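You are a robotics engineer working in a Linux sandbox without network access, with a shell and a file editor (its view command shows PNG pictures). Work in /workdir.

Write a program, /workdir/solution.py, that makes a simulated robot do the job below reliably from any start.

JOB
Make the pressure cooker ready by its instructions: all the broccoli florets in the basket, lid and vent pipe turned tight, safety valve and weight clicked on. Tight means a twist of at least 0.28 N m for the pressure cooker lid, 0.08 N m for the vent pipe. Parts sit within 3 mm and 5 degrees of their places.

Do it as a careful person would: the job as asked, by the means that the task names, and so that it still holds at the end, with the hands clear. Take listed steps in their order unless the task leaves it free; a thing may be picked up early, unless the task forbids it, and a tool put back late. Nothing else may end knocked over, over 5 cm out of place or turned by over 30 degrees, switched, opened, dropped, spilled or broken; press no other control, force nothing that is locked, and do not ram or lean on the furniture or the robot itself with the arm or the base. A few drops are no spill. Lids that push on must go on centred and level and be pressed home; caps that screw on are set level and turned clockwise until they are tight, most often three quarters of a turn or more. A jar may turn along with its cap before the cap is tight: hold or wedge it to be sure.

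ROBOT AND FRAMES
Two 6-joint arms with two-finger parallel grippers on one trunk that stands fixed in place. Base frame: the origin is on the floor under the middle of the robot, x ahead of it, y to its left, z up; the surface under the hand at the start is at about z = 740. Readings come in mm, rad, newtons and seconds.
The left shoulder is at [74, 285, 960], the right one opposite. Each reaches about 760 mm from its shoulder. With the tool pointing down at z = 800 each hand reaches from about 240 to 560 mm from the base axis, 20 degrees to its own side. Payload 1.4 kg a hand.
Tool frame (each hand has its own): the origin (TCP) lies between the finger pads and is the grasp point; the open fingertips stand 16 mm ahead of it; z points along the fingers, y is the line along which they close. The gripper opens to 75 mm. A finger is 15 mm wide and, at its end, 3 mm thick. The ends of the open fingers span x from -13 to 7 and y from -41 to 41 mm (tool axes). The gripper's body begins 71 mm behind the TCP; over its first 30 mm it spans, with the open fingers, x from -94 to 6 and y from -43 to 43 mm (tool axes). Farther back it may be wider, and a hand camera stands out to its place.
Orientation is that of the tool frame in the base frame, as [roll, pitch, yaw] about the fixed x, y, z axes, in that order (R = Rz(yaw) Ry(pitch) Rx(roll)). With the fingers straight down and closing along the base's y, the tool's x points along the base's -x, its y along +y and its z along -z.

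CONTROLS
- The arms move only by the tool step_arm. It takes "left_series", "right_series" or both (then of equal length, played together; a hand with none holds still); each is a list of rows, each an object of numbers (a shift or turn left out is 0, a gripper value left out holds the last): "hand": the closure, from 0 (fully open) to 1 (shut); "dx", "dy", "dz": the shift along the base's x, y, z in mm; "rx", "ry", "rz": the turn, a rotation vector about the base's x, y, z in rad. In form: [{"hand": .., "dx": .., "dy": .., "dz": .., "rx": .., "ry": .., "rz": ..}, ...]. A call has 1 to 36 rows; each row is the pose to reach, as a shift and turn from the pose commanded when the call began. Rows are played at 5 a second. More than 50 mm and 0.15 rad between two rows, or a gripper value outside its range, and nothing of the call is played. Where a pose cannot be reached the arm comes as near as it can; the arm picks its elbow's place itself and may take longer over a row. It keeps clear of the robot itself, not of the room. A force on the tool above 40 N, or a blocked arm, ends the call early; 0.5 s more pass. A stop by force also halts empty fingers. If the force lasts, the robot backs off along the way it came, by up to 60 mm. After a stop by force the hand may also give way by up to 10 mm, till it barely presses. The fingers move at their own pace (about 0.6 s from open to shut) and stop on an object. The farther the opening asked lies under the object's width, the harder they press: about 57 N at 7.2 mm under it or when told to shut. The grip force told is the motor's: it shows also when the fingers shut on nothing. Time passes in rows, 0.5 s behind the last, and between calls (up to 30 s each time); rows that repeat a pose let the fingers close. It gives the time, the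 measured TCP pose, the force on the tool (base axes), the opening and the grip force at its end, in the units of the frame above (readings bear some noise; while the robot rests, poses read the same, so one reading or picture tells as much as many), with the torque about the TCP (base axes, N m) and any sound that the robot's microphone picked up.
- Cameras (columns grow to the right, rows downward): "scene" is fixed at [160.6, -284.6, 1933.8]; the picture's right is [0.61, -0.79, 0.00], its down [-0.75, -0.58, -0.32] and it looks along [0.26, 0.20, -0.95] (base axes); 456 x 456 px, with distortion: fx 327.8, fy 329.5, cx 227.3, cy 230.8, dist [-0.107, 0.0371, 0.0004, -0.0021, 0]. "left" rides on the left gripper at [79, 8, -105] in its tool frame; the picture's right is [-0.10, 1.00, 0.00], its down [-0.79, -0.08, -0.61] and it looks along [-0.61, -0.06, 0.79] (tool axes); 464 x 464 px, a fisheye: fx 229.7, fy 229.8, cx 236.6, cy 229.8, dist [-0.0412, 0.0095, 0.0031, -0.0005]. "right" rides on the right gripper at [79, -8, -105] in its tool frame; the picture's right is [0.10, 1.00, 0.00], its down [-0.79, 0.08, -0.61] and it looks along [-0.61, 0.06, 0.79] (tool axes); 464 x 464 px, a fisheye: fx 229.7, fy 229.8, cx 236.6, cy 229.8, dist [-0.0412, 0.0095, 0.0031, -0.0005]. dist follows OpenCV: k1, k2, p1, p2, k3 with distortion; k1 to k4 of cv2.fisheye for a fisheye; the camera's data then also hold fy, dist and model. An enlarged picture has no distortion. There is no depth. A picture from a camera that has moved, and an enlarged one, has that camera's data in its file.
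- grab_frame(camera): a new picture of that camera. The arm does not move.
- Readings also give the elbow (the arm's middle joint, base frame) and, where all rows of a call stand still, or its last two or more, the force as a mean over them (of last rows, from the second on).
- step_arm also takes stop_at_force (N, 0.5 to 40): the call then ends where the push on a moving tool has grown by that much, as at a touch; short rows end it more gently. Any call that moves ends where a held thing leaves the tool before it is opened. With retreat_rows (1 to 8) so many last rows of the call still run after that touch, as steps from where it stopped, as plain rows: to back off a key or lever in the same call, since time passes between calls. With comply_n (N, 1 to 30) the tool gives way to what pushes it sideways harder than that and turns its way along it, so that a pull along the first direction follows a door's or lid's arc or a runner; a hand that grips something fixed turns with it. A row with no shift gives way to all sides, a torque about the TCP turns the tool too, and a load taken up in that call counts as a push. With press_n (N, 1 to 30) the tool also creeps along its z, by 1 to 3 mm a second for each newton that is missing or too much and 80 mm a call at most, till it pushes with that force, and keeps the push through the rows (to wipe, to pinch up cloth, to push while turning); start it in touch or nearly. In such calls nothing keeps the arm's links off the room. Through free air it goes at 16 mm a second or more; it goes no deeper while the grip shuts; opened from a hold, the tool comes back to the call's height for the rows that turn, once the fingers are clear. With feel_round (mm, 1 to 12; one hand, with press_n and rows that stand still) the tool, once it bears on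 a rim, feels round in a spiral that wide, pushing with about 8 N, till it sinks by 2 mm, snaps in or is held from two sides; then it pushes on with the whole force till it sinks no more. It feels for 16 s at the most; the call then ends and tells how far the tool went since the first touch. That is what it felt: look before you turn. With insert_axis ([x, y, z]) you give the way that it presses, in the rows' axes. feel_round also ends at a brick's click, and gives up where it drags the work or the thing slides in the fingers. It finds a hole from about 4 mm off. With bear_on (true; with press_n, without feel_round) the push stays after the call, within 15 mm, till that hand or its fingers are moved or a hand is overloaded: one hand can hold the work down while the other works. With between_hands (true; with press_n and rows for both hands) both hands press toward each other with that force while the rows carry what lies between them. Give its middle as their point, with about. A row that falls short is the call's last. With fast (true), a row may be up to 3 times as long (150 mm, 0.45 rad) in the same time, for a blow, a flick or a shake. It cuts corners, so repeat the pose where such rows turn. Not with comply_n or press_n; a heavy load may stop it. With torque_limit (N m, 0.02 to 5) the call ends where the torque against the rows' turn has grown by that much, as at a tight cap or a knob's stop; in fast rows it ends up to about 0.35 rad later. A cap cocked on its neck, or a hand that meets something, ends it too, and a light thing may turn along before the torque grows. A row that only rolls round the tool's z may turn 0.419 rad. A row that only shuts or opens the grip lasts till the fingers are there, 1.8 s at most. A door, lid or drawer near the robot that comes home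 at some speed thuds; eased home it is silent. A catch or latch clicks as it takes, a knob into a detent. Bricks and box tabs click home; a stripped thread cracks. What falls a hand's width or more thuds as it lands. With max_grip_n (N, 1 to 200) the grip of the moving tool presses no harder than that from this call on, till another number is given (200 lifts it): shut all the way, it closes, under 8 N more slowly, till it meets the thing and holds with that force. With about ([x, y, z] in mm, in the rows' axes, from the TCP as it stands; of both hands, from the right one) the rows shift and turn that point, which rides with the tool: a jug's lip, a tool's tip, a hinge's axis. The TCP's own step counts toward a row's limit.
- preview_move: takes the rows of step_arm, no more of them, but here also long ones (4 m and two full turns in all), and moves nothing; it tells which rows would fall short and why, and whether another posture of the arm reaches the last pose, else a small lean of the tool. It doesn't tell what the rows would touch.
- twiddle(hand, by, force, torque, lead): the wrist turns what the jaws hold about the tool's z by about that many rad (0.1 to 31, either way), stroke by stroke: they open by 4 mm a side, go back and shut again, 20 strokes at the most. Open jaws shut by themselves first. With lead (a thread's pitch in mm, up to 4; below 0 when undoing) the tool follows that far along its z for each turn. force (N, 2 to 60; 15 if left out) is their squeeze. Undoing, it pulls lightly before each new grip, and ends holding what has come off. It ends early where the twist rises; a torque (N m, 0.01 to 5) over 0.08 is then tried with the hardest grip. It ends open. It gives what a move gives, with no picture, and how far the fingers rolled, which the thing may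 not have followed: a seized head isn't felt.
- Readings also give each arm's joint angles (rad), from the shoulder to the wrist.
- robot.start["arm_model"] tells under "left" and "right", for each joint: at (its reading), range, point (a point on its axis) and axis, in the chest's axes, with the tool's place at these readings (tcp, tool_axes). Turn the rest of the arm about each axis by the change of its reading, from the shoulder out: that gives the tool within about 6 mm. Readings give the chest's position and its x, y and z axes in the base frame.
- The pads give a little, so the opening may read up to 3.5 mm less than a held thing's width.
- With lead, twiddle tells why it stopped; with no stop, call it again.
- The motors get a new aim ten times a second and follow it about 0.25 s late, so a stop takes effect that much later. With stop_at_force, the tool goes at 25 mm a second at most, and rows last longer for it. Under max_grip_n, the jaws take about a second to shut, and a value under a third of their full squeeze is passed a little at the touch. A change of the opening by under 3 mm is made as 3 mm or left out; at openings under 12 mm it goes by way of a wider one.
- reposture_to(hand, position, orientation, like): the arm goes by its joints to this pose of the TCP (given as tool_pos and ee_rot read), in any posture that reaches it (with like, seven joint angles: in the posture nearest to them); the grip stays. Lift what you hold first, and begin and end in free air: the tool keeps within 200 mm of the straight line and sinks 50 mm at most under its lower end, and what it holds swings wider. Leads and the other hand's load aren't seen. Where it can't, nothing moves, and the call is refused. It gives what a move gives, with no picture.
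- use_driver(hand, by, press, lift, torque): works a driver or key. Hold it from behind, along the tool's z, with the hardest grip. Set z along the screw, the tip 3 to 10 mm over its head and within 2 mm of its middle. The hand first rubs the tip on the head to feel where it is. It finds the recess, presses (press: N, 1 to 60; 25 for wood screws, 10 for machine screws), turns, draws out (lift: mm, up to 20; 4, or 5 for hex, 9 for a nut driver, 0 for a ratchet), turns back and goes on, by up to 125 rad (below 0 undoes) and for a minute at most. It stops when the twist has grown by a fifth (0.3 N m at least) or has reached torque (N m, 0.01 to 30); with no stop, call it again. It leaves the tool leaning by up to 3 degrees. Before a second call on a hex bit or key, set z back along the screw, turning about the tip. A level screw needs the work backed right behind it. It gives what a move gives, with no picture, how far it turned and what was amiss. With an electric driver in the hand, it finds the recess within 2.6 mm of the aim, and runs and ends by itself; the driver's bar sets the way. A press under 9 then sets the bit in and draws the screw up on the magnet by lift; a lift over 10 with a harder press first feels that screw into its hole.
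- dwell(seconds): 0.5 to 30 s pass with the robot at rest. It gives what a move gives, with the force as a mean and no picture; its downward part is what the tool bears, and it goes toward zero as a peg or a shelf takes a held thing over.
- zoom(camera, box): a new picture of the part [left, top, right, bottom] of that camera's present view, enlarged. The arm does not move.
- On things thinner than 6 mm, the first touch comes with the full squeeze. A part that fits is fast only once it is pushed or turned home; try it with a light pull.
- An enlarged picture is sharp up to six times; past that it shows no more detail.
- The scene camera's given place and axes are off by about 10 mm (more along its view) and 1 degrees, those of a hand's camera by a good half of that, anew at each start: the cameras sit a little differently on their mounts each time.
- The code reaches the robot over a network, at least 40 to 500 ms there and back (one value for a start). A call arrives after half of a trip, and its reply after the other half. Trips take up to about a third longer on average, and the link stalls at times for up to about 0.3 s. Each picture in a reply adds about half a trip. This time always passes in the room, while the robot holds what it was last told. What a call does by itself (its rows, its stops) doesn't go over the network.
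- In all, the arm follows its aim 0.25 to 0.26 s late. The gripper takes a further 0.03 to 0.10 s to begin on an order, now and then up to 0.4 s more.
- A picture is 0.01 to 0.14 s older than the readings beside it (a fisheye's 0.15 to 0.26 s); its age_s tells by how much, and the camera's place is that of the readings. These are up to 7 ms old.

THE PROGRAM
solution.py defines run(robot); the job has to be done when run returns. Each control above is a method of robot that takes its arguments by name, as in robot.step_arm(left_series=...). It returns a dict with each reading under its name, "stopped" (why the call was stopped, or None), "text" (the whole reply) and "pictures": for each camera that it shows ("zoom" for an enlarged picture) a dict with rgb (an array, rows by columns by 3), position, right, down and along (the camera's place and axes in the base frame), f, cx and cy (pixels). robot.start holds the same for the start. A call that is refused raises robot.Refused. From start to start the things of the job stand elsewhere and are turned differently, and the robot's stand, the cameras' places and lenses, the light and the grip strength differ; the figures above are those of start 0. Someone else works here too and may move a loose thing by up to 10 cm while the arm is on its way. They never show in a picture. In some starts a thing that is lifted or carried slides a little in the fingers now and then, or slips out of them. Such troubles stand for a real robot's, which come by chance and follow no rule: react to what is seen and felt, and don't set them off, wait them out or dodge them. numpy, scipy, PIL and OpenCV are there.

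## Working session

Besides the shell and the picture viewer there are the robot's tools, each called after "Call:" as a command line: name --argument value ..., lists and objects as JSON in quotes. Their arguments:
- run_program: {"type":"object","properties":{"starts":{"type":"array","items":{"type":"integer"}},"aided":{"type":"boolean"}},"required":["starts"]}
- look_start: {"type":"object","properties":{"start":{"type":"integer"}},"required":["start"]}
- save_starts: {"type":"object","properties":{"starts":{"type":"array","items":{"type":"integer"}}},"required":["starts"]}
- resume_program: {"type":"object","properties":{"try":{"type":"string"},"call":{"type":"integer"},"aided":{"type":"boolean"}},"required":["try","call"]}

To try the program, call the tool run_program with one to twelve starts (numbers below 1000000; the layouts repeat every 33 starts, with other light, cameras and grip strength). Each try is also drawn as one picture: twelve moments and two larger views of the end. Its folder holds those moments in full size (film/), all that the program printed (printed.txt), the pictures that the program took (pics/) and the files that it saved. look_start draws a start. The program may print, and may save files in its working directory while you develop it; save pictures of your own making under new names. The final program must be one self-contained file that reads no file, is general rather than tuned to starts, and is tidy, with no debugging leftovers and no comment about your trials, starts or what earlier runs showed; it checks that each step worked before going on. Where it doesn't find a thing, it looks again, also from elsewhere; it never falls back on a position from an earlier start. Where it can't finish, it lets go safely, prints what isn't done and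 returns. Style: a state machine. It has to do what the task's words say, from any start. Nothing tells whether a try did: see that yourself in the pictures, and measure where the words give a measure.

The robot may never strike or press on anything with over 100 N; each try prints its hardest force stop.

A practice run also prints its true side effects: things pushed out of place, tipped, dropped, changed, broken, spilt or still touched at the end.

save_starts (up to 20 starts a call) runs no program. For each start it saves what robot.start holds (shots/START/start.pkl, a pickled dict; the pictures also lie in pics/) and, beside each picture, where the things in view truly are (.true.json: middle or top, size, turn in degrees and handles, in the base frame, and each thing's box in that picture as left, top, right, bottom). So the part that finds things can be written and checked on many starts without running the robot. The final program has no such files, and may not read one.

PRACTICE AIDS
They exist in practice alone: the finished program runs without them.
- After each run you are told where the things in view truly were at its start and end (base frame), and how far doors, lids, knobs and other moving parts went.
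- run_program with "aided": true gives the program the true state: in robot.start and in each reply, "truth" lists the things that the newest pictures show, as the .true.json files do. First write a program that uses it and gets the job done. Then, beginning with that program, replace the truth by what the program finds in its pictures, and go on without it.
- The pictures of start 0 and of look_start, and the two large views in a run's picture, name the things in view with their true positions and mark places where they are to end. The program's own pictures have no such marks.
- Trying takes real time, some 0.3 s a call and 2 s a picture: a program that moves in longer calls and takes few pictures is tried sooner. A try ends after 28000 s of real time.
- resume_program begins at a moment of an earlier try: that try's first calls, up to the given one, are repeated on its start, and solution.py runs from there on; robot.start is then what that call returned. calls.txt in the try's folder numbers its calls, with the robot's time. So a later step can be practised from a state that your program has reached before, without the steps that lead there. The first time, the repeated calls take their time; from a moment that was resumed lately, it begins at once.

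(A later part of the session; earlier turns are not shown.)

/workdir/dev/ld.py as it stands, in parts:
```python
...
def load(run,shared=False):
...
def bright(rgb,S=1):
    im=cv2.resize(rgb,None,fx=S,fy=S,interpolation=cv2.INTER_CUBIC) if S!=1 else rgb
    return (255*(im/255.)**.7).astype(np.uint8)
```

```bash
cd /workdir/dev && cat src/50_arm.py src/55_calib.py src/57_search.py
```

```text
# ---------------------------------------------------------------- moving one arm

class Arm:
    """One arm with its hand camera. Moves are closed on the readings, which takes out the arm's sag."""

    def __init__(self, robot, side, readings):
        self.robot, self.side, self.readings = robot, side, readings
        foot = np.add(robot.start["arm_model"][side]["point"][0], robot.start["chest position"])
        self.reach = Reach([foot[0], foot[1], robot.start["chest position"][2]])
        self.lens = robot.start["pictures"][side]
        self.mount = inverse(self.reading) @ self.camera_as_told(self.lens)
        self.errors = np.zeros(14)
        self.stopped = None
        self.text = ""

    @property
    def reading(self):
        angles = self.readings[self.side + "_ee_rot"]
        return pose(self.readings[self.side + "_tool_pos"], Rotation.from_euler("xyz", angles).as_matrix())

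    @property
    def tool(self):
        return self.actual(self.reading)

    def hinges(self, reading):
        """The axes of the first eight errors: the foot's two tilts and the six joints' offsets."""
        return [(self.reach.foot, axis) for axis in np.eye(3)[:2]] + self.reach.joints(reading)

    def actual(self, reading):
        """Where the tool is when it is read there. Errors 8 to 10 shift the foot, the last three turn the camera."""
        tool = reading
        for (point, axis), error in zip(self.hinges(reading)[::-1], self.errors[7::-1]):
            tool = turned(tool, turn(error * axis), point)
        return shifted(tool, self.errors[8:11])

    def as_read(self, tool):
        reading = tool
        for _ in range(3):
            reading = reading @ inverse(self.actual(reading)) @ tool
        return reading

    @property
    def opening(self):
        return self.readings[self.side + "_opening"]

    @property
    def force(self):
        return np.array(self.readings[self.side + "_wrist_force"], float)

    @staticmethod
    def camera_as_told(picture):
        axes = np.array([picture["right"], picture["down"], picture["along"]], float).T
        return pose(picture["position"], Rotation.from_matrix(axes).as_matrix())

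    def call(self, control, **arguments):
        try:
            reply = getattr(self.robot, control)(**arguments)
        except self.robot.Refused as refusal:
            raise Trouble("%s was refused: %s" % (control, refusal))
        self.readings.update({key: value for key, value in reply.items() if key.startswith(("left_", "right_"))})
        self.stopped, self.text = reply.get("stopped"), reply.get("text", "")
        return reply

    def view(self, box=None):
        if box is None:
            picture = self.call("grab_frame", camera=self.side)["pictures"][self.side]
        else:
            picture = self.call("zoom", camera=self.side, box=[float(edge) for edge in box])["pictures"]["zoom"]
        return View(picture, self)

    def close_view(self, place, radius):
        """An enlarged picture of a ball of that radius."""
        whole = View(self.lens, self)
        half = np.clip(whole.focal[0] * radius / norm(place - whole.eye), whole.size / 12, whole.size / 3)
        middle = np.clip(whole.project(place), half, whole.size - half)
        return self.view(np.r_[middle - half, middle + half])

    def finger_view(self):
        return self.close_view(apply(self.tool, [0, 0, 5]), 60)

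    def calibrate_camera(self, views):
        """Place the camera on the hand by the fingers' outline, which stays sharp in a blend of pictures."""
        view = views[0]
        view.rgb = np.mean([one.rgb for one in views], 0)
        view.clear = np.pad(np.ones((view.size - 6,) * 2, np.uint8), 3)
        fingers = finger_edges(np.mean([one.opening for one in views]))
        found = fit(view, lambda eye: fingers, view.tool, leeway(14, 14, 0.008, 0.008), search=10)
        if found.score > 0.45:
            self.mount = inverse(found.frame) @ view.camera
        return found.score > 0.45

    def play(self, path, opening=None, rest=1, **options):
        """Run through the poses, five a second. True if nothing stopped the arm."""
        path = [self.as_read(step) for step in path]
        path += path[-1:] * rest
        for first in range(0, len(path), 36):
            start, rows = self.reading, []
            for step in path[first:first + 36]:
                change = np.r_[step[:3, 3] - start[:3, 3], turn_vector(step[:3, :3] @ start[:3, :3].T)]
                rows.append(dict(zip(("dx", "dy", "dz", "rx", "ry", "rz"), map(float, change))))
                if opening is not None:
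                    rows[-1]["hand"] = float(np.clip(1 - opening / FULL_OPENING, 0, 1))
            self.call("step_arm", **{self.side + "_series": rows}, **options)
            if self.stopped:
                return False
        return True

    @staticmethod
    def paced(way, speed):
        """Poses along a densely sampled way, a fifth of a second apart, with a soft start and stop."""
        steps = [gap(a, b) for a, b in zip(way, way[1:])]
        time = np.r_[0, np.cumsum([max(length / speed, angle / min(0.5, speed / 100)) for length, angle in steps])]
        count = int(np.ceil(5 * time[-1])) + 1
        weights = np.minimum(np.minimum(np.arange(count), np.arange(count)[::-1]) + 1, 2)
        places = np.interp(np.cumsum(weights) / weights.sum() * time[-1], time, np.arange(len(way)))
        return [blend(way[int(at)], way[min(int(at) + 1, len(way) - 1)], at % 1) for at in places]

    def line(self, goal, speed=80.0, **options):
        return self.play(self.paced([self.tool, goal], speed), **options)

    def settle(self, goal, speed=60.0, within=0.8, tries=3):
        """Go straight to the goal and trim until the readings agree with it."""
        for _ in range(tries):
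            if not self.line(goal, speed):
                raise Trouble("the %s arm was stopped: %s" % (self.side, self.stopped))
            length, angle = gap(self.tool, goal)
            if length < within and angle < rad(0.8):
                break

    def set_opening(self, opening, **options):
        self.play([self.tool], opening, rest=2, **options)

    def sweep(self, start, goal):
        """A way that swings about the arm's foot, so that it stays within reach."""
        a, b = self.reach.posture(start), self.reach.posture(goal)
        length, angle = gap(start, goal)
        count = int(max(length / 25, max(angle, abs(b[5] - a[5])) / 0.15)) + 2
        way = []
        for share in np.linspace(0, 1, count):
            step = self.reach.tool(a + share * (b - a))
            step[2, 3] = start[2, 3] + share * (goal[2, 3] - start[2, 3])
            way.append(step)
        return way

    def drawn_in(self, tool):
        """The pose, moved toward the arm's foot as far as it needs to be within reach."""
        inward = -toward(self.reach.bearing(tool[:3, 3]))
        for distance in range(0, 90, 6):
            if self.reach.slack(shifted(tool, distance * inward)) > 0:
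                return shifted(tool, distance * inward)
        return tool

    def route(self, goal, posts, balls):
        """The lowest way up, across and down that keeps the balls clear of the posts."""
        start, best = self.tool, None
        ends = min(clearance(start, balls, posts), clearance(goal, balls, posts))
        for height in np.arange(min(start[2, 3], goal[2, 3]), TABLE + 330, 15.0):
            a = self.drawn_in(raised(start, max(0.0, height - start[2, 3])))
            b = self.drawn_in(raised(goal, max(0.0, height - goal[2, 3])))
            across = self.sweep(a, b)
            slack = min(self.reach.slack(step) for step in across)
            room = min(clearance(step, balls, posts) for step in across)
            shafts = min(clearance(blend(end, top, share), balls, posts)
                         for end, top in ((start, a), (goal, b)) for share in (0.3, 0.6))
            merit = min(room - 18, 0) + min(shafts - min(ends, 8) + 2, 0) + 2 * min(slack + 5, 0)
            if best is None or merit > best[0]:
                best = (merit, [start] + across + [goal])
            if merit >= 0:
                break
        return best[1] if best else [start, goal]

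    def travel(self, goal, posts, load=None, speed=170.0, opening=None):
        balls = hand_shape(max(self.opening, opening or 0.0))
        if load is not None:
            balls = np.vstack([balls, load])
        if not self.play(self.paced(self.route(goal, posts, balls), speed), opening):
            raise Trouble("the %s arm was stopped on its way: %s" % (self.side, self.stopped))
        if gap(self.tool, goal)[0] > 4:
            self.settle(goal, within=3.0)


# ---------------------------------------------------------------- calibrating the arms on what they see

ERROR_SPREAD = np.r_[rad([0.4, 0.5, 0.7, 0.7, 1.3, 2.0, 2.0, 4.0]), 4.0, 4.0, 4.0, rad([0.4, 0.4, 0.4])]


class Calibration:
    """Finds both arms' errors from sightings of things that stand upright on the table and have not moved."""

    def __init__(self, arms):
        self.arms, self.sightings, self.marks = list(arms), [], {}

    def add(self, view, frame, thing, level):
        """The thing was seen at this frame; its foot is known to be at that level."""
        local = inverse(view.camera) @ frame
        point = apply(frame, thing.pivot * UP)
        self.marks.setdefault(thing.mark, point[:2].copy())
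        self.sightings.append((view, apply(local, thing.pivot * UP), local[:3, 2], thing.mark, level + thing.pivot,
                               thing.radius > 50))

    def solve(self, rounds=2):
        marks = list(self.marks)
        size = 28 + 2 * len(marks)
        for _ in range(rounds):
            prior = np.r_[np.tile(ERROR_SPREAD, 2), np.full(2 * len(marks), 1000.0)] ** -2
            normal = np.diag(prior)
            pull = -prior * np.r_[self.arms[0].errors, self.arms[1].errors, np.zeros(2 * len(marks))]
            for view, local_point, local_axis, mark, height, wide in self.sightings:
                view.aim()
                point, axis = apply(view.camera, local_point), view.camera[:3, :3] @ local_axis
                hinges = view.arm.hinges(view.reading) + [(view.tool[:3, 3], one) for one in view.tool[:3, :3].T]
                origins, axes = (np.array(part) for part in zip(*hinges))
                turns = np.vstack([np.cross(axes, point - origins).T, np.cross(axes, UP).T[:2]])
                slope = np.zeros((5, size))
                first = 14 * self.arms.index(view.arm)
                slope[:, first:first + 14] = np.hstack([turns[:, :8], np.eye(5)[:, :3], turns[:, 8:]])
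                first = 28 + 2 * marks.index(mark)
                slope[:2, first:first + 2] = -np.eye(2)
                sight, distance = unit(point - view.eye), norm(point - view.eye)
                along = np.outer(sight, sight)
                weight = np.eye(5) / (0.01 + distance / 30000 if wide else 0.05)
                weight[:3, :3] = (np.eye(3) - along) / (0.5 + (distance / 280) ** 2) + along / (1 + (distance / 150) ** 2)
                miss = weight @ np.r_[self.marks[mark] - point[:2], height - point[2], -axis[:2]]
                slope = weight @ slope
                trust = 1 / (1 + miss @ miss / 30)
                normal += trust * slope.T @ slope
                pull += trust * slope.T @ miss
            change = np.linalg.solve(normal, pull)
            for index, arm in enumerate(self.arms):
                arm.errors = arm.errors + change[14 * index:14 * index + 14]
            for index, mark in enumerate(marks):
                self.marks[mark] = self.marks[mark] + change[28 + 2 * index:30 + 2 * index]
        for view, *_ in self.sightings:
            view.aim()


# ---------------------------------------------------------------- searching the table

CELL = 3.0
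GRID = np.stack(np.meshgrid(np.arange(130, 1000, CELL), np.arange(-750, 870, CELL), indexing="ij"), -1)


def plan_view(view, height):
    """The picture laid onto a level plane, and where it shows that plane well."""
    points = np.dstack([GRID, np.full(GRID.shape[:2], height)])
    pixels = view.project(points)
    steep = np.linalg.norm(points - view.eye, axis=-1) < 2.6 * (view.eye[2] - height)
    return view.sample(view.sharp, pixels), view.shows(pixels) & steep


def tints(logs):
    """Red over green, green over blue, and green, as logarithms."""
    return logs @ np.array([[1, 0, 0], [-1, 1, 1], [0, -1, 0]], np.float32)


def table_tint(views):
    """The commonest colour on the table's level before the robot."""
    samples = []
    for view in views:
        image, shown = plan_view(view, TABLE)
        samples.append(tints(image[shown & (np.abs(GRID - [520, 60]) < [200, 450]).all(2)]))
    samples = np.vstack(samples)
    tint = np.median(samples, 0)
    for _ in range(3):
        tint = np.median(samples[np.linalg.norm(samples[:, :2] - tint[:2], axis=1) < 0.2], 0)
    return tint


def circle_places(view, radius, height, count=4):
    """Where the picture shows circles of about that radius at about that height."""
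    image, shown = plan_view(view, height)
    slope = cv2.Sobel(image, cv2.CV_32F, 0, 1) + 1j * cv2.Sobel(image, cv2.CV_32F, 1, 0)
    slope = (slope * slope).sum(2) / ((np.abs(slope) ** 2).sum(2) + 1.0) * shown
    steps = np.arange(-int(1.2 * radius / CELL), int(1.2 * radius / CELL) + 1) * CELL
    offsets, votes = steps[:, None] + 1j * steps, 0
    for scale in (0.93, 1.0, 1.07):
        band = np.exp(-0.5 * ((np.abs(offsets) - scale * radius) / 3) ** 2)
        kernel = band / band.sum() * np.exp(2j * np.angle(offsets))
        votes = np.maximum(votes, sum(cv2.filter2D(part(slope), -1, part(kernel), borderType=cv2.BORDER_CONSTANT)
                                      for part in (np.real, np.imag)))
    tops = (votes == ndimage.maximum_filter(votes, 15)) & (votes > 0.2)
    return GRID[tops][np.argsort(-votes[tops])[:count]]


def coloured_right(view, frame, bands):
    """Whether circles round the thing's middle are as warm in colour, beside the table's, as they should be."""
    for radius, height, least, most in bands:
        pixels = view.project(apply(frame, circle(radius, height)))
        warmth = (tints(view.sample(view.sharp, pixels)) - view.arm.table_tint)[view.shows(pixels), :2].sum(1)
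        if len(warmth) and np.mean((warmth > least) & (warmth < most)) < 0.5:
            return False
    return True


def best_cluster(votes, width):
    """Of (place, merit, ...) tuples, those around the place that has most merit near it."""
    def near(vote):
        return [other for other in votes if flat_distance(vote[0], other[0]) < width]
    return max((near(vote) for vote in votes), key=lambda group: sum(one[1] for one in group), default=[])


def round_sightings(thing, views):
    """Fits of a big round thing that agree with each other, as (place, merit, view, fit)."""
    votes = []
    for view in views:
        for x, y in circle_places(view, thing.radius - 2, thing.level + thing.pivot):
            found = fit(view, thing.edges, pose([x, y, thing.level]), leeway(18, 18, 0.05), 12, thing.pivot)
            if found.seen > 0.45 and found.score > 0.48 and coloured_right(view, found.frame, thing.bands):
                merit = (found.score - 0.35) * np.exp(-0.5 * ((found.place[2] - thing.level) / 30) ** 2)
                votes.append((found.place, merit, view, found))
    return best_cluster(votes, 55)


def hidden_by(view, things, margin=4.0):
    """The picture's pixels that those things cover."""
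    mask = np.zeros((view.size, view.size), np.uint8)
    for thing in things:
        pixels = np.clip(view.project(thing.hull(margin)), -9000, 9000)
        cv2.fillConvexPoly(mask, cv2.convexHull(np.round(pixels).astype(np.int32)), 1)
    return mask > 0


def blobs(view, thing, height, hidden=False):
    """Patches of the thing's colour and size, as (place at that height, pixels)."""
    blur = 0.8 if view.fisheye is not None else 2.0
    mask = thing.coloured(tints(view.logs(blur)) - view.arm.table_tint) & (view.clear > 0) & ~np.asarray(hidden)
    count, labels = cv2.connectedComponents(cv2.morphologyEx(mask.astype(np.uint8), cv2.MORPH_CLOSE, np.ones((3, 3))))
    found = []
    for label in 1 + np.flatnonzero(np.bincount(labels.ravel(), minlength=count)[1:] >= 12):
        pixels = np.argwhere(labels == label)[:, ::-1].astype(float)
        middle = pixels.mean(0)
        ray, right, down = view.rays(middle + [[0, 0], [1, 0], [0, 1]])
        place = view.on_level(middle, height)
        area = len(pixels) * norm(np.cross(right - ray, down - ray)) * norm(place - view.eye) ** 2
        narrow, wide = np.linalg.eigvalsh(np.cov(pixels.T) + np.eye(2) / 12)
        compact = wide < 12 * narrow and len(pixels) > 7 * np.sqrt(narrow * wide)
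        if ray[2] < -0.15 and compact and thing.area[0] < area < thing.area[1]:
            found.append((place, pixels))
    return found


def small_sightings(thing, views, covers, chart):
    """Places on the table where a small thing seems to be, the likeliest first."""
    votes = []
    for view in views:
        for place, _ in blobs(view, thing, TABLE + 3 + thing.pivot, hidden_by(view, covers)):
            if chart.on_table(place, -8) and norm(place - view.eye) < 750:
                votes.append((place, (350 / max(norm(place - view.eye), 250)) ** 2))
    places = []
    while votes:
        group = best_cluster(votes, 22)
        places.append(np.average([vote[0] for vote in group], 0, [vote[1] for vote in group]))
        votes = [vote for vote in votes if flat_distance(vote[0], places[-1]) > 35]
    return places


def distance_map(mask):
    """The distance from the marked cells in mm, negative inside them."""
    if not mask.any():
        return np.full(mask.shape, 1000.0)
    return CELL * (ndimage.distance_transform_edt(~mask) - ndimage.distance_transform_edt(mask))


def look_up(chart, points):
    cells = np.round((np.asarray(points)[..., :2] - GRID[0, 0]) / CELL).astype(int)
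    return chart[np.clip(cells[..., 0], 0, chart.shape[0] - 1), np.clip(cells[..., 1], 0, chart.shape[1] - 1)]


def opened(mask, cells):
    return cv2.morphologyEx(mask.astype(np.uint8), cv2.MORPH_OPEN, np.ones((cells, cells))) > 0


class Chart:
    """The table without the job's parts: its edges, the prep board, other low things and the instruction card."""

    def __init__(self, views, things):
        layers = []
        for view in views:
            image, shown = plan_view(view, TABLE + 3)
            pixels = np.clip(np.round(view.project(np.dstack([GRID, np.full(shown.shape, TABLE + 3)]))), 0, view.size - 1)
            shown &= ~hidden_by(view, things, 6)[pixels[..., 1].astype(int), pixels[..., 0].astype(int)]
            layers.append(np.ma.array(tints(image) - view.arm.table_tint, mask=np.dstack([~shown] * 3)))
        red, green, light = np.moveaxis(np.ma.median(np.ma.stack(layers), 0).filled(0.0), 2, 0)
        grey, yellow = red + green < -0.2, green - red + 0.25 * light > 0.21
        wood = ~grey & ~yellow
        x, y = GRID[:, 0, 0], GRID[0, :, 1]
        share = ndimage.uniform_filter1d(wood[:, (y > -300) & (y < 500)].mean(1), 3)
        self.front = x[np.flatnonzero((share < 0.35) & (x < 420)).max(initial=0)] + CELL
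        share = ndimage.uniform_filter1d(wood[(x > self.front + 5) & (x < self.front + 330)].mean(0), 3)
        self.right = y[np.flatnonzero((share < 0.2) & (y < -380)).max(initial=0)] + CELL
        self.left = y[np.flatnonzero((share < 0.2) & (y > 480)).min(initial=len(y) - 1)] - CELL
        self.inside = np.min([GRID[..., 0] - self.front, GRID[..., 1] - self.right, self.left - GRID[..., 1]], 0)

        board = np.zeros(wood.shape, np.uint8)
        cream = opened((red < -0.14) & (light > 0.5) & (self.inside > 0) & (GRID[..., 0] < self.front + 280), 3)
        count, labels = cv2.connectedComponents(cv2.dilate(cream.astype(np.uint8), np.ones((9, 9))))
        if count > 1:
            cells = np.argwhere(cream & (labels == np.argmax(np.bincount(labels[cream]))))[:, ::-1]
            cv2.fillConvexPoly(board, np.round(cv2.boxPoints(cv2.minAreaRect(cells))).astype(np.int32), 1)
        self.board = distance_map(board > 0)
        other = (self.inside > 6) & (self.board > 7)
        self.card = distance_map(opened(grey & other & (GRID[..., 0] > self.front + 280), 15))
        self.low = distance_map(opened(yellow & other & (red > -0.25) & (light > 0.2), 6))

    def on_table(self, place, margin):
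        return look_up(self.inside, place) > margin and look_up(self.card, place) > margin

    def level(self, place):
        return TABLE + 8.0 if look_up(self.board, place) < 0 else TABLE


class Room:
    """All that a hand and its load have to keep clear of."""

    def __init__(self, chart, posts):
        self.chart, self.posts = chart, np.vstack(posts)

    def clearance(self, tools, balls):
        """For each pose, the least distance from the room of the balls that ride with it."""
        centres = np.einsum("...ij,nj->...ni", tools[..., :3, :3], balls[:, :3]) + tools[..., None, :3, 3]
        height = centres[..., 2]

        def apart(beside, above):
            return np.hypot(np.maximum(beside, 0), np.maximum(above, 0)) + np.minimum(np.maximum(beside, above), 0)

        least = height - TABLE + balls[:, 4]
        for x, y, inner, outer, top in self.posts:
            out = np.hypot(centres[..., 0] - x, centres[..., 1] - y)
            least = np.minimum(least, apart(np.maximum(out - outer, inner - out), height - top) + balls[:, 4])
        if self.chart is not None:
            least = np.minimum(least, centres[..., 1] - self.chart.right)
            for layer, top in ((self.chart.board, 8), (self.chart.low, 12), (self.chart.card, 275)):
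                least = np.minimum(least, apart(look_up(layer, centres), height - TABLE - top) + balls[:, 4])
        return np.min(least - balls[:, 3], -1)
```

```bash
cd /workdir/dev && cat build.sh dbg.py ld.py e6.py; echo ------; cat ../tmp/t8.py; echo -----; cat ../tmp/t10.py; echo ----; cat geo.py
```

```text
#!/bin/bash
cd /workdir; cat dev/src/*.py "$@" > solution.py; python3 -m py_compile solution.py


# ---- development only
import pickle, time
np.set_printoptions(precision=2, suppress=True, linewidth=200)
LOG = []
TAG = ['']
TRUTH = {}
_call = Arm.call
def _logged_call(self, control, **arguments):
    reply = _call(self, control, **arguments)
    if 'pictures' in reply and len(reply['pictures']):
        p = dict(list(reply['pictures'].values())[0])
        ok, jpg = cv2.imencode('.png', p['rgb'])
        p['rgb'] = jpg
        for t in reply.get('truth') or []:
            TRUTH[t['name']] = t
        LOG.append(dict(tag=TAG[0], side=self.side, pic=p, tool=self.reading, mount=self.mount.copy(), errors=self.errors.copy(), opening=self.opening, t=reply.get('t'),
                        q=self.readings.get(self.side + '_joint angles'), truth=reply.get('truth')))
    return reply
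Arm.call = _logged_call
def save_log():
    pickle.dump(LOG, open('log.pkl', 'wb'))
def scene_truth(robot):
    return robot.grab_frame(camera='scene').get('truth')
import sys, pickle, glob; sys.path.insert(0,'/workdir'); sys.path.insert(0,'/workdir/dev')
import numpy as np, cv2
np.set_printoptions(precision=2, suppress=True, linewidth=200)
for f in sorted(glob.glob('/workdir/dev/src/*.py')): exec(compile(open(f).read(),f,'exec'))
from mont import mont
class FakeArm(Arm):
    reading=None; opening=None
    def __init__(self,side,mount,errors=None):
        self.side=side; self.reach=Reach([60,300 if side=='left' else -300,960]); self.mount=mount; self.errors=np.zeros(14) if errors is None else errors
def load(run,shared=False):
    L=pickle.load(open('/workdir/runs/%s/log.pkl'%run,'rb')); arms={}
    for e in L:
        if 'pic' not in e: continue
        e['pic']['rgb']=cv2.imdecode(e['pic']['rgb'],1); e['run']=run
        a=arms.setdefault(e['side'],FakeArm(e['side'],e['mount'])) if shared else FakeArm(e['side'],e['mount'],e.get('errors'))
        a.reading=e['tool']; a.opening=e['opening']; e['arm']=a
        e['v']=View(e['pic'],a)
    return L
def truths(L):
    T={}
    for e in L:
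        for t in e['truth'] or []: T[(t['name'].split()[-1] if 'board' not in t['name'] else t['name'].split()[1],tuple(t['centre']))]=t
    return T
def dots(im,v,X,col=(0,255,0),S=1):
    for u in v.project(X):
        if np.all(np.abs(u)<5000):
            u=np.round((u+.5)*S-.5).astype(int)
            if 0<=u[0]<im.shape[1] and 0<=u[1]<im.shape[0]: im[u[1],u[0]]=col
def bright(rgb,S=1):
    im=cv2.resize(rgb,None,fx=S,fy=S,interpolation=cv2.INTER_CUBIC) if S!=1 else rgb
    return (255*(im/255.)**.7).astype(np.uint8)
LOOKOUTS = {"left": [(-35, 300, 250, 8, 0, 0), (-12, 320, 240, 28, 0, 0), (22, 310, 240, 20, 0, 0), (18, 330, 220, 3, 0, -65), (-20, 330, 220, 3, 0, 60)],
            "right": [(40, 300, 250, 8, 0, 0), (18, 320, 240, 28, 0, 0), (-4, 300, 240, 12, 0, 0), (15, 330, 220, 3, 0, -60), (5, 330, 220, 3, 0, 60)]}
def run(robot):
    R=dict(robot.start); arms={s:Arm(robot,s,R) for s in ('left','right')}
    print({s:(arms[s].tool[:3,3],arms[s].reach.foot) for s in arms})
    posts=np.array([[520,50,250,860.]])
    def park(a):
        a.travel(a.reach.tool([rad(45 if a.side=='left' else -5),250,220,rad(5),0,0]),posts)
    try:
        park(arms['right'])
        for s in arms:
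            a=arms[s]
            for az,rr,hh,pt,sd,rl in LOOKOUTS[s]:
                g=a.reach.tool([rad(az),rr,hh,rad(pt),rad(sd),rad(rl)])
                a.travel(g,posts,opening=75)
                if gap(a.tool,g)[0]>4: print('short',s,az,gap(a.tool,g),a.reach.slack(g))
                TAG[0]='survey'; a.view(); TAG[0]='tips'; a.finger_view()
            park(a)
    finally:
        save_log()
------
import sys; sys.path.insert(0,'dev'); sys.path.insert(0,'tmp')
from geo import *
import time
def prep(run):
    L=load(run,True); arms={e['side']:e['arm'] for e in L}
    for s,a in arms.items():
        a.calibrate_camera([e['v'] for e in L if e['side']==s and e['tag']=='tips'])
    V=[e['v'] for e in L if e['tag']=='survey']
    for v in V: v.aim()
    for a in arms.values(): a.table_tint=table_tint([v for v in V if v.arm is a])
    return L,arms,V,{k[0]:np.array(t['centre']) for k,t in truths(L).items()}
def survey(k,verbose=True):
    L,arms,V,T=prep('008_start%d'%k); TH=all_things()[:5]
    t0=time.time()
    for rnd in range(1):
        C=Calibration(arms.values()); ns=[]
        for th in TH:
            S=round_sightings(th,V); ns.append(len(S))
            for p,m,v,F in S: C.add(v,F.frame,th,th.level)
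        C.solve(4)
        for v in V: v.aim()
        if verbose: print(k,ns,np.array([C.marks[th.mark]-T[th.name][:2] for th in TH]).round(0).tolist(),'%.1fs'%(time.time()-t0))
    for th in TH: th.frame=pose([*C.marks[th.mark],th.level])
    if verbose:
      for a in arms.values(): print('   ',np.degrees(a.errors[:8]).round(1),a.errors[8:11].round(1),np.degrees(a.errors[11:]).round(1),a.table_tint)
    return L,arms,V,T,TH
if __name__=='__main__':
  ims=[]
  for k in map(int,sys.argv[1:]):
    L,arms,V,T,TH=survey(k)
    st=[]
    for v in V:
        im,ok=plan_view(v,TABLE); im=tints(im)-v.arm.table_tint; im[~ok]=np.nan; st.append(im)
    m=np.nan_to_num(np.nanmedian(st,0),nan=-3)+[.45,.3,4.5]
    rgb=np.exp(np.dstack([m[...,2]+m[...,0],m[...,2],m[...,2]-m[...,1]])); ims.append(np.clip(rgb,0,255).astype(np.uint8)[::-1,::-1])
  cv2.imwrite('tmp/a.png',np.vstack([np.hstack(ims[i:i+2]) for i in range(0,len(ims),2)])[...,::-1])
-----
import sys; sys.path.insert(0,'dev'); sys.path.insert(0,'tmp')
from geo import *
import time
S=pickle.load(open('tmp/surveys.pkl','rb'))
def world(k):
    L=load('008_start%d'%k,True); arms={e['side']:e['arm'] for e in L}
    for s,a in arms.items(): a.mount,a.errors,a.table_tint=S[k][0][s]
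    V=[e['v'] for e in L if e['tag']=='survey']
    for v in V: v.aim()
    big=[Pot(),Lid(),Basket(),Trivet(),Ring()]
    for t in big: t.frame=t.find_turn(V,S[k][1][t.name]); t.level=t.place[2]
    return L,arms,V,big
if __name__=='__main__':
  ims=[]
  for k in S:
    L,arms,V,big=world(k); TT=truths(L); t0=time.time()
    C=Chart(V,big[:4])
    print(k,C.front,C.right,C.left,'%.1fs'%(time.time()-t0),[(t.name,round(np.degrees(heading(t.frame[:,0]))),[x['yaw'] for kk,x in TT.items() if kk[0]==t.name][0]) for t in big[:4:3]])
    im=np.full(C.board.shape+(3,),255,np.uint8); im[C.inside>0]=(200,150,100); im[C.board<0]=(255,255,200); im[C.low<0]=(255,200,0); im[C.card<0]=(120,120,120)
    for th in (Valve(),Pipe(),Weight(),Floret()):
        P=small_sightings(th,V,big[:3]+(big[4:] if th.name=="weight" else []),C); tr=[np.array(kk[1]) for kk in TT if kk[0]==th.name.split()[-1]]
        print('   ',th.name,[round(min(flat_distance(p,q) for q in tr)) for p in P],len(tr))
        for p in P[:len(tr)]: cv2.circle(im,tuple(int(q) for q in ((p[:2]-GRID[0,0])/CELL)[::-1]),4,(0,0,255),1)
    for t in big:
        for x,y,i,o,top in t.obstacles(): cv2.circle(im,tuple(int(q) for q in ((np.array([x,y])-GRID[0,0])/CELL)[::-1]),int(o/CELL),(0,0,0),1)
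    ims.append(im[::-1,::-1])
  cv2.imwrite('tmp/a.png',np.vstack([np.hstack(ims[i:i+2]) for i in range(0,len(ims),2)])[...,::-1])
----
import sys; sys.path.insert(0,'dev')
from ld import *
import ld
VERB=1
def calibrated(run):
    L=load(run)
    for s in ('left','right'):
        e=[e for e in L if e['side']==s and e['tag']=='tips75'][0]
        e['v'].clear=np.pad(np.ones((e['v'].size-6,)*2,np.uint8),3)
        F=fit(e['v'],lambda eye:finger_edges(e['opening']),e['tool'],(12,12,.008,.008),search=9)
        if VERB: print('cal',s,round(F.score,2),(inverse(e['tool'])@F.frame)[:3,3])
        M=inverse(F.frame)@e['v'].camera
        for e in L:
            if e['side']==s: e['mount']=M; e['v']=View(e['pic'],e['tool']@M,e['tool'],e['opening'])
    return L
def scan(items,rr,zz,colour,st=.5,n=5,flt=None):
    R=np.arange(*rr,st); Z=np.arange(*zz,st); S=np.zeros((len(Z),len(R))); A=circle(1,0,72)
    for v,F in items:
        im=v.sharp; gx=cv2.Sobel(im,cv2.CV_32F,1,0)/4; gy=cv2.Sobel(im,cv2.CV_32F,0,1)/4
        for i,z in enumerate(Z):
            X=apply(F,R[:,None,None]*A+z*UP); u=v.project(X); t=unit(np.roll(u,1,1)-np.roll(u,-1,1)); nrm=t[...,::-1]*[1,-1]
            nrm*=np.sign(np.sum(nrm*(u-u.mean(1,keepdims=True)),-1,keepdims=True))
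            g=v.sample(gx,u)*nrm[...,:1]+v.sample(gy,u)*nrm[...,1:]
            r=np.maximum(g@np.array(colour),0) if any(colour) else np.linalg.norm(g,axis=-1)*.45
            m=v.shows(u); S[i]+=np.sum(r/(r+.15)*m,1)/(m.sum(1)+5)/len(items)
    m=(S==ndimage.maximum_filter(S,5)); i,j=np.nonzero(m); o=np.argsort(-S[i,j])[:n]
    return [(round(float(R[j[k]]),2),round(float(Z[i[k]]),2),round(float(S[i[k],j[k]]),2)) for k in o]
def show(v,F,model,S=1):
    im=bright(v.rgb,S); r=model(apply(inverse(F),v.eye)); u=v.project(apply(F,r[:,:3]))
    for p in u[v.shows(u)]: cv2.circle(im,tuple(int(round(k)) for k in (p+.5)*S-.5),0 if S==1 else 1,(0,255,0),-1)
    return im
def blob(v,col,thr):
    c=v.logs(2)@np.array(col); c=np.median(c)-c
    m=(c>thr)&(v.clear>0); n,lab,st,ce=cv2.connectedComponentsWithStats(m.astype(np.uint8)); i=1+np.argmax(st[1:,4]); return ce[i],st[i,4]
def tune(items,model,p0,steps,leeway,height,rounds=3,verbose=True):
    p=np.array(p0,float); steps=np.array(steps,float)
    def ev(p,its):
        Fs=[fit(v,lambda eye:model(eye,*p),g,leeway,height=height) for v,g in its]; return np.mean([F.score for F in Fs]),Fs
    best,Fs=ev(p,items)
    for r in range(rounds):
        for i in range(len(p)):
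            for sg in (1,-1):
                moved=False
                while steps[i]:
                    q=p.copy(); q[i]+=sg*steps[i]; s,F2=ev(q,items)
                    if s>best+1e-4: p,best,Fs,moved=q,s,F2,True
                    else: break
                if moved: break
        steps/=2
        if verbose: print(p,round(best,3))
    return p,Fs
```

Call:
look_start --start 0

```text
t: 0.0
left_tool_pos: [272.7, 28.9, 1000.6]
left_ee_rot: [3.141, 0.004, 3.138]
left_wrist_force: [-0.4, 0.5, 0.9]
left_wrist_torque: [-0.04, 0.02, 0.02]
left_opening: 75.1
left_gripper_force: 0.2
left_joint angles: [0.815, 0.401, 0.0, 1.257, 1.48, 1.574, 0.812]
left_elbow: [145.0, 210.0, 1203.0]
right_tool_pos: [318.7, -232.5, 1000.6]
right_ee_rot: [3.138, 0.0, -3.14]
right_wrist_force: [-0.6, 0.8, 1.1]
right_wrist_torque: [0.03, -0.02, 0.02]
right_opening: 75.1
right_gripper_force: 0.0
right_joint angles: [0.216, 0.147, 0.0, 1.587, 1.408, 1.567, 0.215]
right_elbow: [117.0, -287.0, 1220.9]
chest position: [-0.1, 0.0, 960.1]
chest axes: [[1.0, -0.0002, 0.0], [0.0002, 1.0, 0.0], [0.0, 0.0, 1.0]]
pictures: runs/009_start0/pics/000_scene.png, runs/009_start0/pics/000_right.png, runs/009_start0/pics/000_left.png
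```

View /workdir/runs/009_start0/pics/000_scene.png

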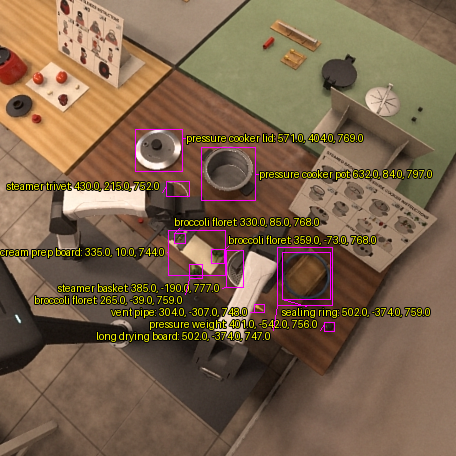

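```bash
cd /workdir && ls runs shots shots/0 shots/0/pics tmp && cat shots/0/pics/*scene*.true.json | head -150
```

```text
runs:
001_start0
003_start0
004_start8
005_start8
006_start0
006_start8
007_start0
007_start11
007_start2
007_start3
007_start6
007_start8
008_start0
008_start10
008_start11
008_start2
008_start3
008_start4
008_start5
008_start6
009_start0

shots:
0
1
10
11
2
3
4
5
6
7
8
9

shots/0:
pics
start.pkl

shots/0/pics:
000_left.json
000_left.png
000_left.true.json
000_right.json
000_right.png
000_right.true.json
000_scene.json
000_scene.png
000_scene.true.json

tmp:
a.png
obs.pkl
surveys.pkl
t.py
t1.py
t10.py
t2.py
t3.py
t4.py
t5.py
t6.py
t7.py
t8.py
t9.py
{"time_s": 0.0, "things": [{"name": "pressure cooker pot", "centre": [632.0, 84.0, 797.0], "size": [244.0, 184.0, 114.0], "yaw": -95.0, "tilt": 0, "foot_top_z": [740.0, 854.0], "box": [201, 147, 255, 200]}, {"name": "steamer trivet", "centre": [430.0, 215.0, 752.0], "size": [145.0, 145.0, 25.0], "yaw": -81.0, "tilt": 0, "foot_top_z": [740.0, 765.0], "box": [166, 181, 189, 196]}, {"name": "steamer basket", "centre": [385.0, -190.0, 777.0], "size": [146.0, 146.0, 74.0], "yaw": -90.0, "tilt": 0, "foot_top_z": [740.0, 814.0], "box": [226, 250, 243, 287]}, {"name": "broccoli floret", "centre": [330.0, 85.0, 768.0], "size": [46.0, 50.0, 40.0], "yaw": -90.0, "tilt": 0, "foot_top_z": [748.0, 788.0], "box": [174, 233, 185, 243]}, {"name": "broccoli floret", "centre": [265.0, -39.0, 759.0], "size": [46.0, 50.0, 41.0], "yaw": -173.0, "tilt": 49, "foot_top_z": [723.0, 795.0], "box": [189, 264, 202, 278]}, {"name": "broccoli floret", "centre": [359.0, -73.0, 768.0], "size": [46.0, 49.0, 40.0], "yaw": -64.0, "tilt": 0, "foot_top_z": [748.0, 788.0], "box": [211, 249, 224, 263]}, {"name": "sealing ring", "centre": [502.0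, -374.0, 759.0], "size": [174.0, 174.0, 9.0], "yaw": -96.0, "tilt": 0, "foot_top_z": [755.0, 764.0], "box": [282, 252, 330, 299]}, {"name": "pressure cooker lid", "centre": [571.0, 404.0, 769.0], "size": [195.0, 195.0, 58.0], "yaw": -68.0, "tilt": 0, "foot_top_z": [740.0, 798.0], "box": [135, 129, 182, 171]}, {"name": "safety valve", "centre": [292.0, 248.0, 750.0], "size": [18.0, 18.0, 20.0], "yaw": 51.0, "tilt": 0, "foot_top_z": [740.0, 760.0]}, {"name": "vent pipe", "centre": [304.0, -307.0, 748.0], "size": [17.0, 20.0, 32.0], "yaw": -84.0, "tilt": 90, "foot_top_z": [740.0, 757.0], "box": [254, 304, 264, 312]}, {"name": "pressure weight", "centre": [401.0, -542.0, 756.0], "size": [30.0, 30.0, 33.0], "yaw": -161.0, "tilt": 0, "foot_top_z": [740.0, 773.0], "box": [324, 322, 334, 331]}, {"name": "cream prep board", "centre": [335.0, 10.0, 744.0], "size": [210.0, 85.0, 8.0], "yaw": -90.0, "tilt": 0, "foot_top_z": [740.0, 748.0], "box": [168, 230, 225, 275]}, {"name": "long drying board", "centre": [502.0, -374.0, 747.0], "size": [110.0, 190.0, 15.0], "yaw": -96.0, "tilt": 0, "foot_top_z": [740.0, 755.0], "box": [277, 247, 332, 305]}, {"name": "valve holder", "centre": [360.0, 360.0, 744.0], "size": [48.0, 46.0, 9.0], "yaw": -90.0, "tilt": 0, "foot_top_z": [740.0, 749.0]}]}
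```

```bash
cd /workdir && cat dev/mont.py && cat > tmp/t.py <<'E'
import sys; sys.path.insert(0,'dev')
from ld import *
ims=[]
for r in ('007_start0','007_start8','007_start11'):
    L=load(r); print(r,[(i,e['tag']) for i,e in enumerate(L)])
    for e in L:
        if ('floret' in e['tag'] and e['tag'].endswith('_z') and len(ims)<8) or (e['tag'].startswith('lid') and r=='007_start8'): ims.append(bright(e['v'].rgb))
print(len(ims))
ims=[cv2.resize(i,(400,400)) for i in ims[:8]]
while len(ims)%4: ims.append(0*ims[0])
cv2.imwrite('tmp/a.png',np.vstack([np.hstack(ims[i:i+4]) for i in range(0,len(ims),4)])[...,::-1])
E
python3 tmp/t.py
```

```text
import sys
from PIL import Image, ImageDraw
def mont(files,out='tmp/a.png',cols=4,size=None):
    ims=[Image.open(f).convert('RGB') if isinstance(f,str) else Image.fromarray(f) for f in files]
    w=size or max(i.width for i in ims)
    cols=min(cols,len(ims))
    W=Image.new('RGB',(w*cols,w*((len(ims)+cols-1)//cols)))
    for i,m in enumerate(ims):
        if size: m=m.resize((size,int(size*m.height/m.width)),Image.LANCZOS)
        if isinstance(files[i],str): ImageDraw.Draw(m).text((2,2),files[i].split('/')[-1][:-4],fill=(255,255,0))
        W.paste(m,((i%cols)*w,(i//cols)*w))
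    W.save(out)
if __name__=='__main__':
    a=sys.argv[1:]; cols=4; size=None
    while a[0].startswith('-'):
        if a[0]=='-c': cols=int(a[1])
        if a[0]=='-s': size=int(a[1])
        a=a[2:]
    mont(a,cols=cols,size=size)
007_start0 [(0, 'survey'), (1, 'survey'), (2, 'survey'), (3, 'survey'), (4, 'survey'), (5, 'tips75'), (6, 'tips30'), (7, 'tips0'), (8, 'survey'), (9, 'survey'), (10, 'survey'), (11, 'survey'), (12, 'survey'), (13, 'tips75'), (14, 'tips30'), (15, 'tips0'), (16, 'valve'), (17, 'valve_z'), (18, 'valve'), (19, 'valve_z'), (20, 'trivet'), (21, 'trivet'), (22, 'lid'), (23, 'lid_z'), (24, 'lid'), (25, 'lid_z'), (26, 'pot'), (27, 'pot'), (28, 'floret'), (29, 'floret'), (30, 'basket'), (31, 'basket'), (32, 'basket'), (33, 'ring'), (34, 'ring'), (35, 'pipe'), (36, 'pipe_z'), (37, 'pipe'), (38, 'pipe_z'), (39, 'weight'), (40, 'weight_z'), (41, 'weight'), (42, 'weight_z')]
007_start8 [(0, 'survey'), (1, 'survey'), (2, 'survey'), (3, 'survey'), (4, 'survey'), (5, 'tips75'), (6, 'tips30'), (7, 'tips0'), (8, 'survey'), (9, 'survey'), (10, 'survey'), (11, 'survey'), (12, 'survey'), (13, 'tips75'), (14, 'tips30'), (15, 'tips0'), (16, 'valve'), (17, 'valve_z'), (18, 'valve'), (19, 'valve_z'), (20, 'trivet'), (21, 'trivet'), (22, 'lid'), (23, 'lid_z'), (24, 'pot'), (25, 'pot'), (26, 'floret'), (27, 'floret'), (28, 'basket'), (29, 'basket'), (30, 'basket'), (31, 'ring'), (32, 'ring'), (33, 'pipe'), (34, 'pipe_z'), (35, 'pipe'), (36, 'pipe_z'), (37, 'weight'), (38, 'weight_z'), (39, 'weight'), (40, 'weight_z')]
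007_start11 [(0, 'survey'), (1, 'survey'), (2, 'survey'), (3, 'survey'), (4, 'survey'), (5, 'tips75'), (6, 'tips30'), (7, 'tips0'), (8, 'survey'), (9, 'survey'), (10, 'survey'), (11, 'survey'), (12, 'survey'), (13, 'tips75'), (14, 'tips30'), (15, 'tips0'), (16, 'valve'), (17, 'valve_z'), (18, 'valve'), (19, 'valve_z'), (20, 'trivet'), (21, 'trivet'), (22, 'pot'), (23, 'pot'), (24, 'floret'), (25, 'floret'), (26, 'basket'), (27, 'basket'), (28, 'basket'), (29, 'ring'), (30, 'ring'), (31, 'pipe'), (32, 'pipe_z'), (33, 'pipe'), (34, 'pipe_z'), (35, 'weight'), (36, 'weight_z'), (37, 'weight'), (38, 'weight_z')]
2
```

View /workdir/tmp/a.png

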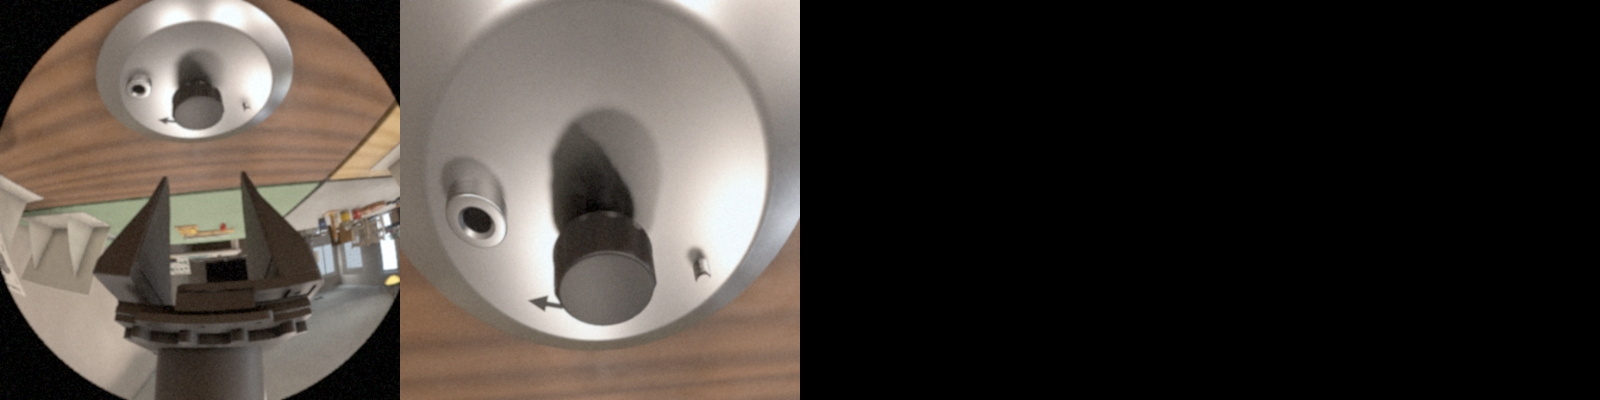

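```bash
cd /workdir && cat > tmp/t.py <<'E'
import sys; sys.path.insert(0,'dev')
from ld import *
ims=[]
for r in ('007_start0','007_start8','007_start11'):
    L=load(r)
    for e in L:
        if 'floret' in e['tag']:
            ims.append(bright(e['v'].rgb)[0:300,40:424]); print([(t['centre'],t['yaw'],t['tilt']) for t in e['truth'] if 'floret' in t['name']])
cv2.imwrite('tmp/a.png',np.vstack([np.hstack(ims[i:i+3]) for i in range(0,len(ims),3)])[...,::-1])
E
python3 tmp/t.py
```

```text
[([330.0, 85.0, 768.0], -90.0, 0), ([265.0, -39.0, 759.0], -173.0, 49), ([359.0, -73.0, 768.0], -64.0, 0)]
[([330.0, 85.0, 768.0], -90.0, 0), ([265.0, -39.0, 759.0], -173.0, 49), ([359.0, -73.0, 768.0], -64.0, 0)]
[([330.0, 85.0, 768.0], -90.0, 0), ([329.0, 0.0, 769.0], 171.0, 0), ([330.0, -65.0, 768.0], -90.0, 0)]
[([330.0, 85.0, 768.0], -90.0, 0), ([329.0, 0.0, 769.0], 171.0, 0), ([330.0, -65.0, 768.0], -90.0, 0)]
[([430.0, 135.0, 768.0], -90.0, 0), ([430.0, 60.0, 769.0], -90.0, 0), ([430.0, -15.0, 768.0], -90.0, 0)]
[([430.0, 135.0, 768.0], -90.0, 0), ([430.0, 60.0, 769.0], -90.0, 0), ([430.0, -15.0, 768.0], -90.0, 0)]
```

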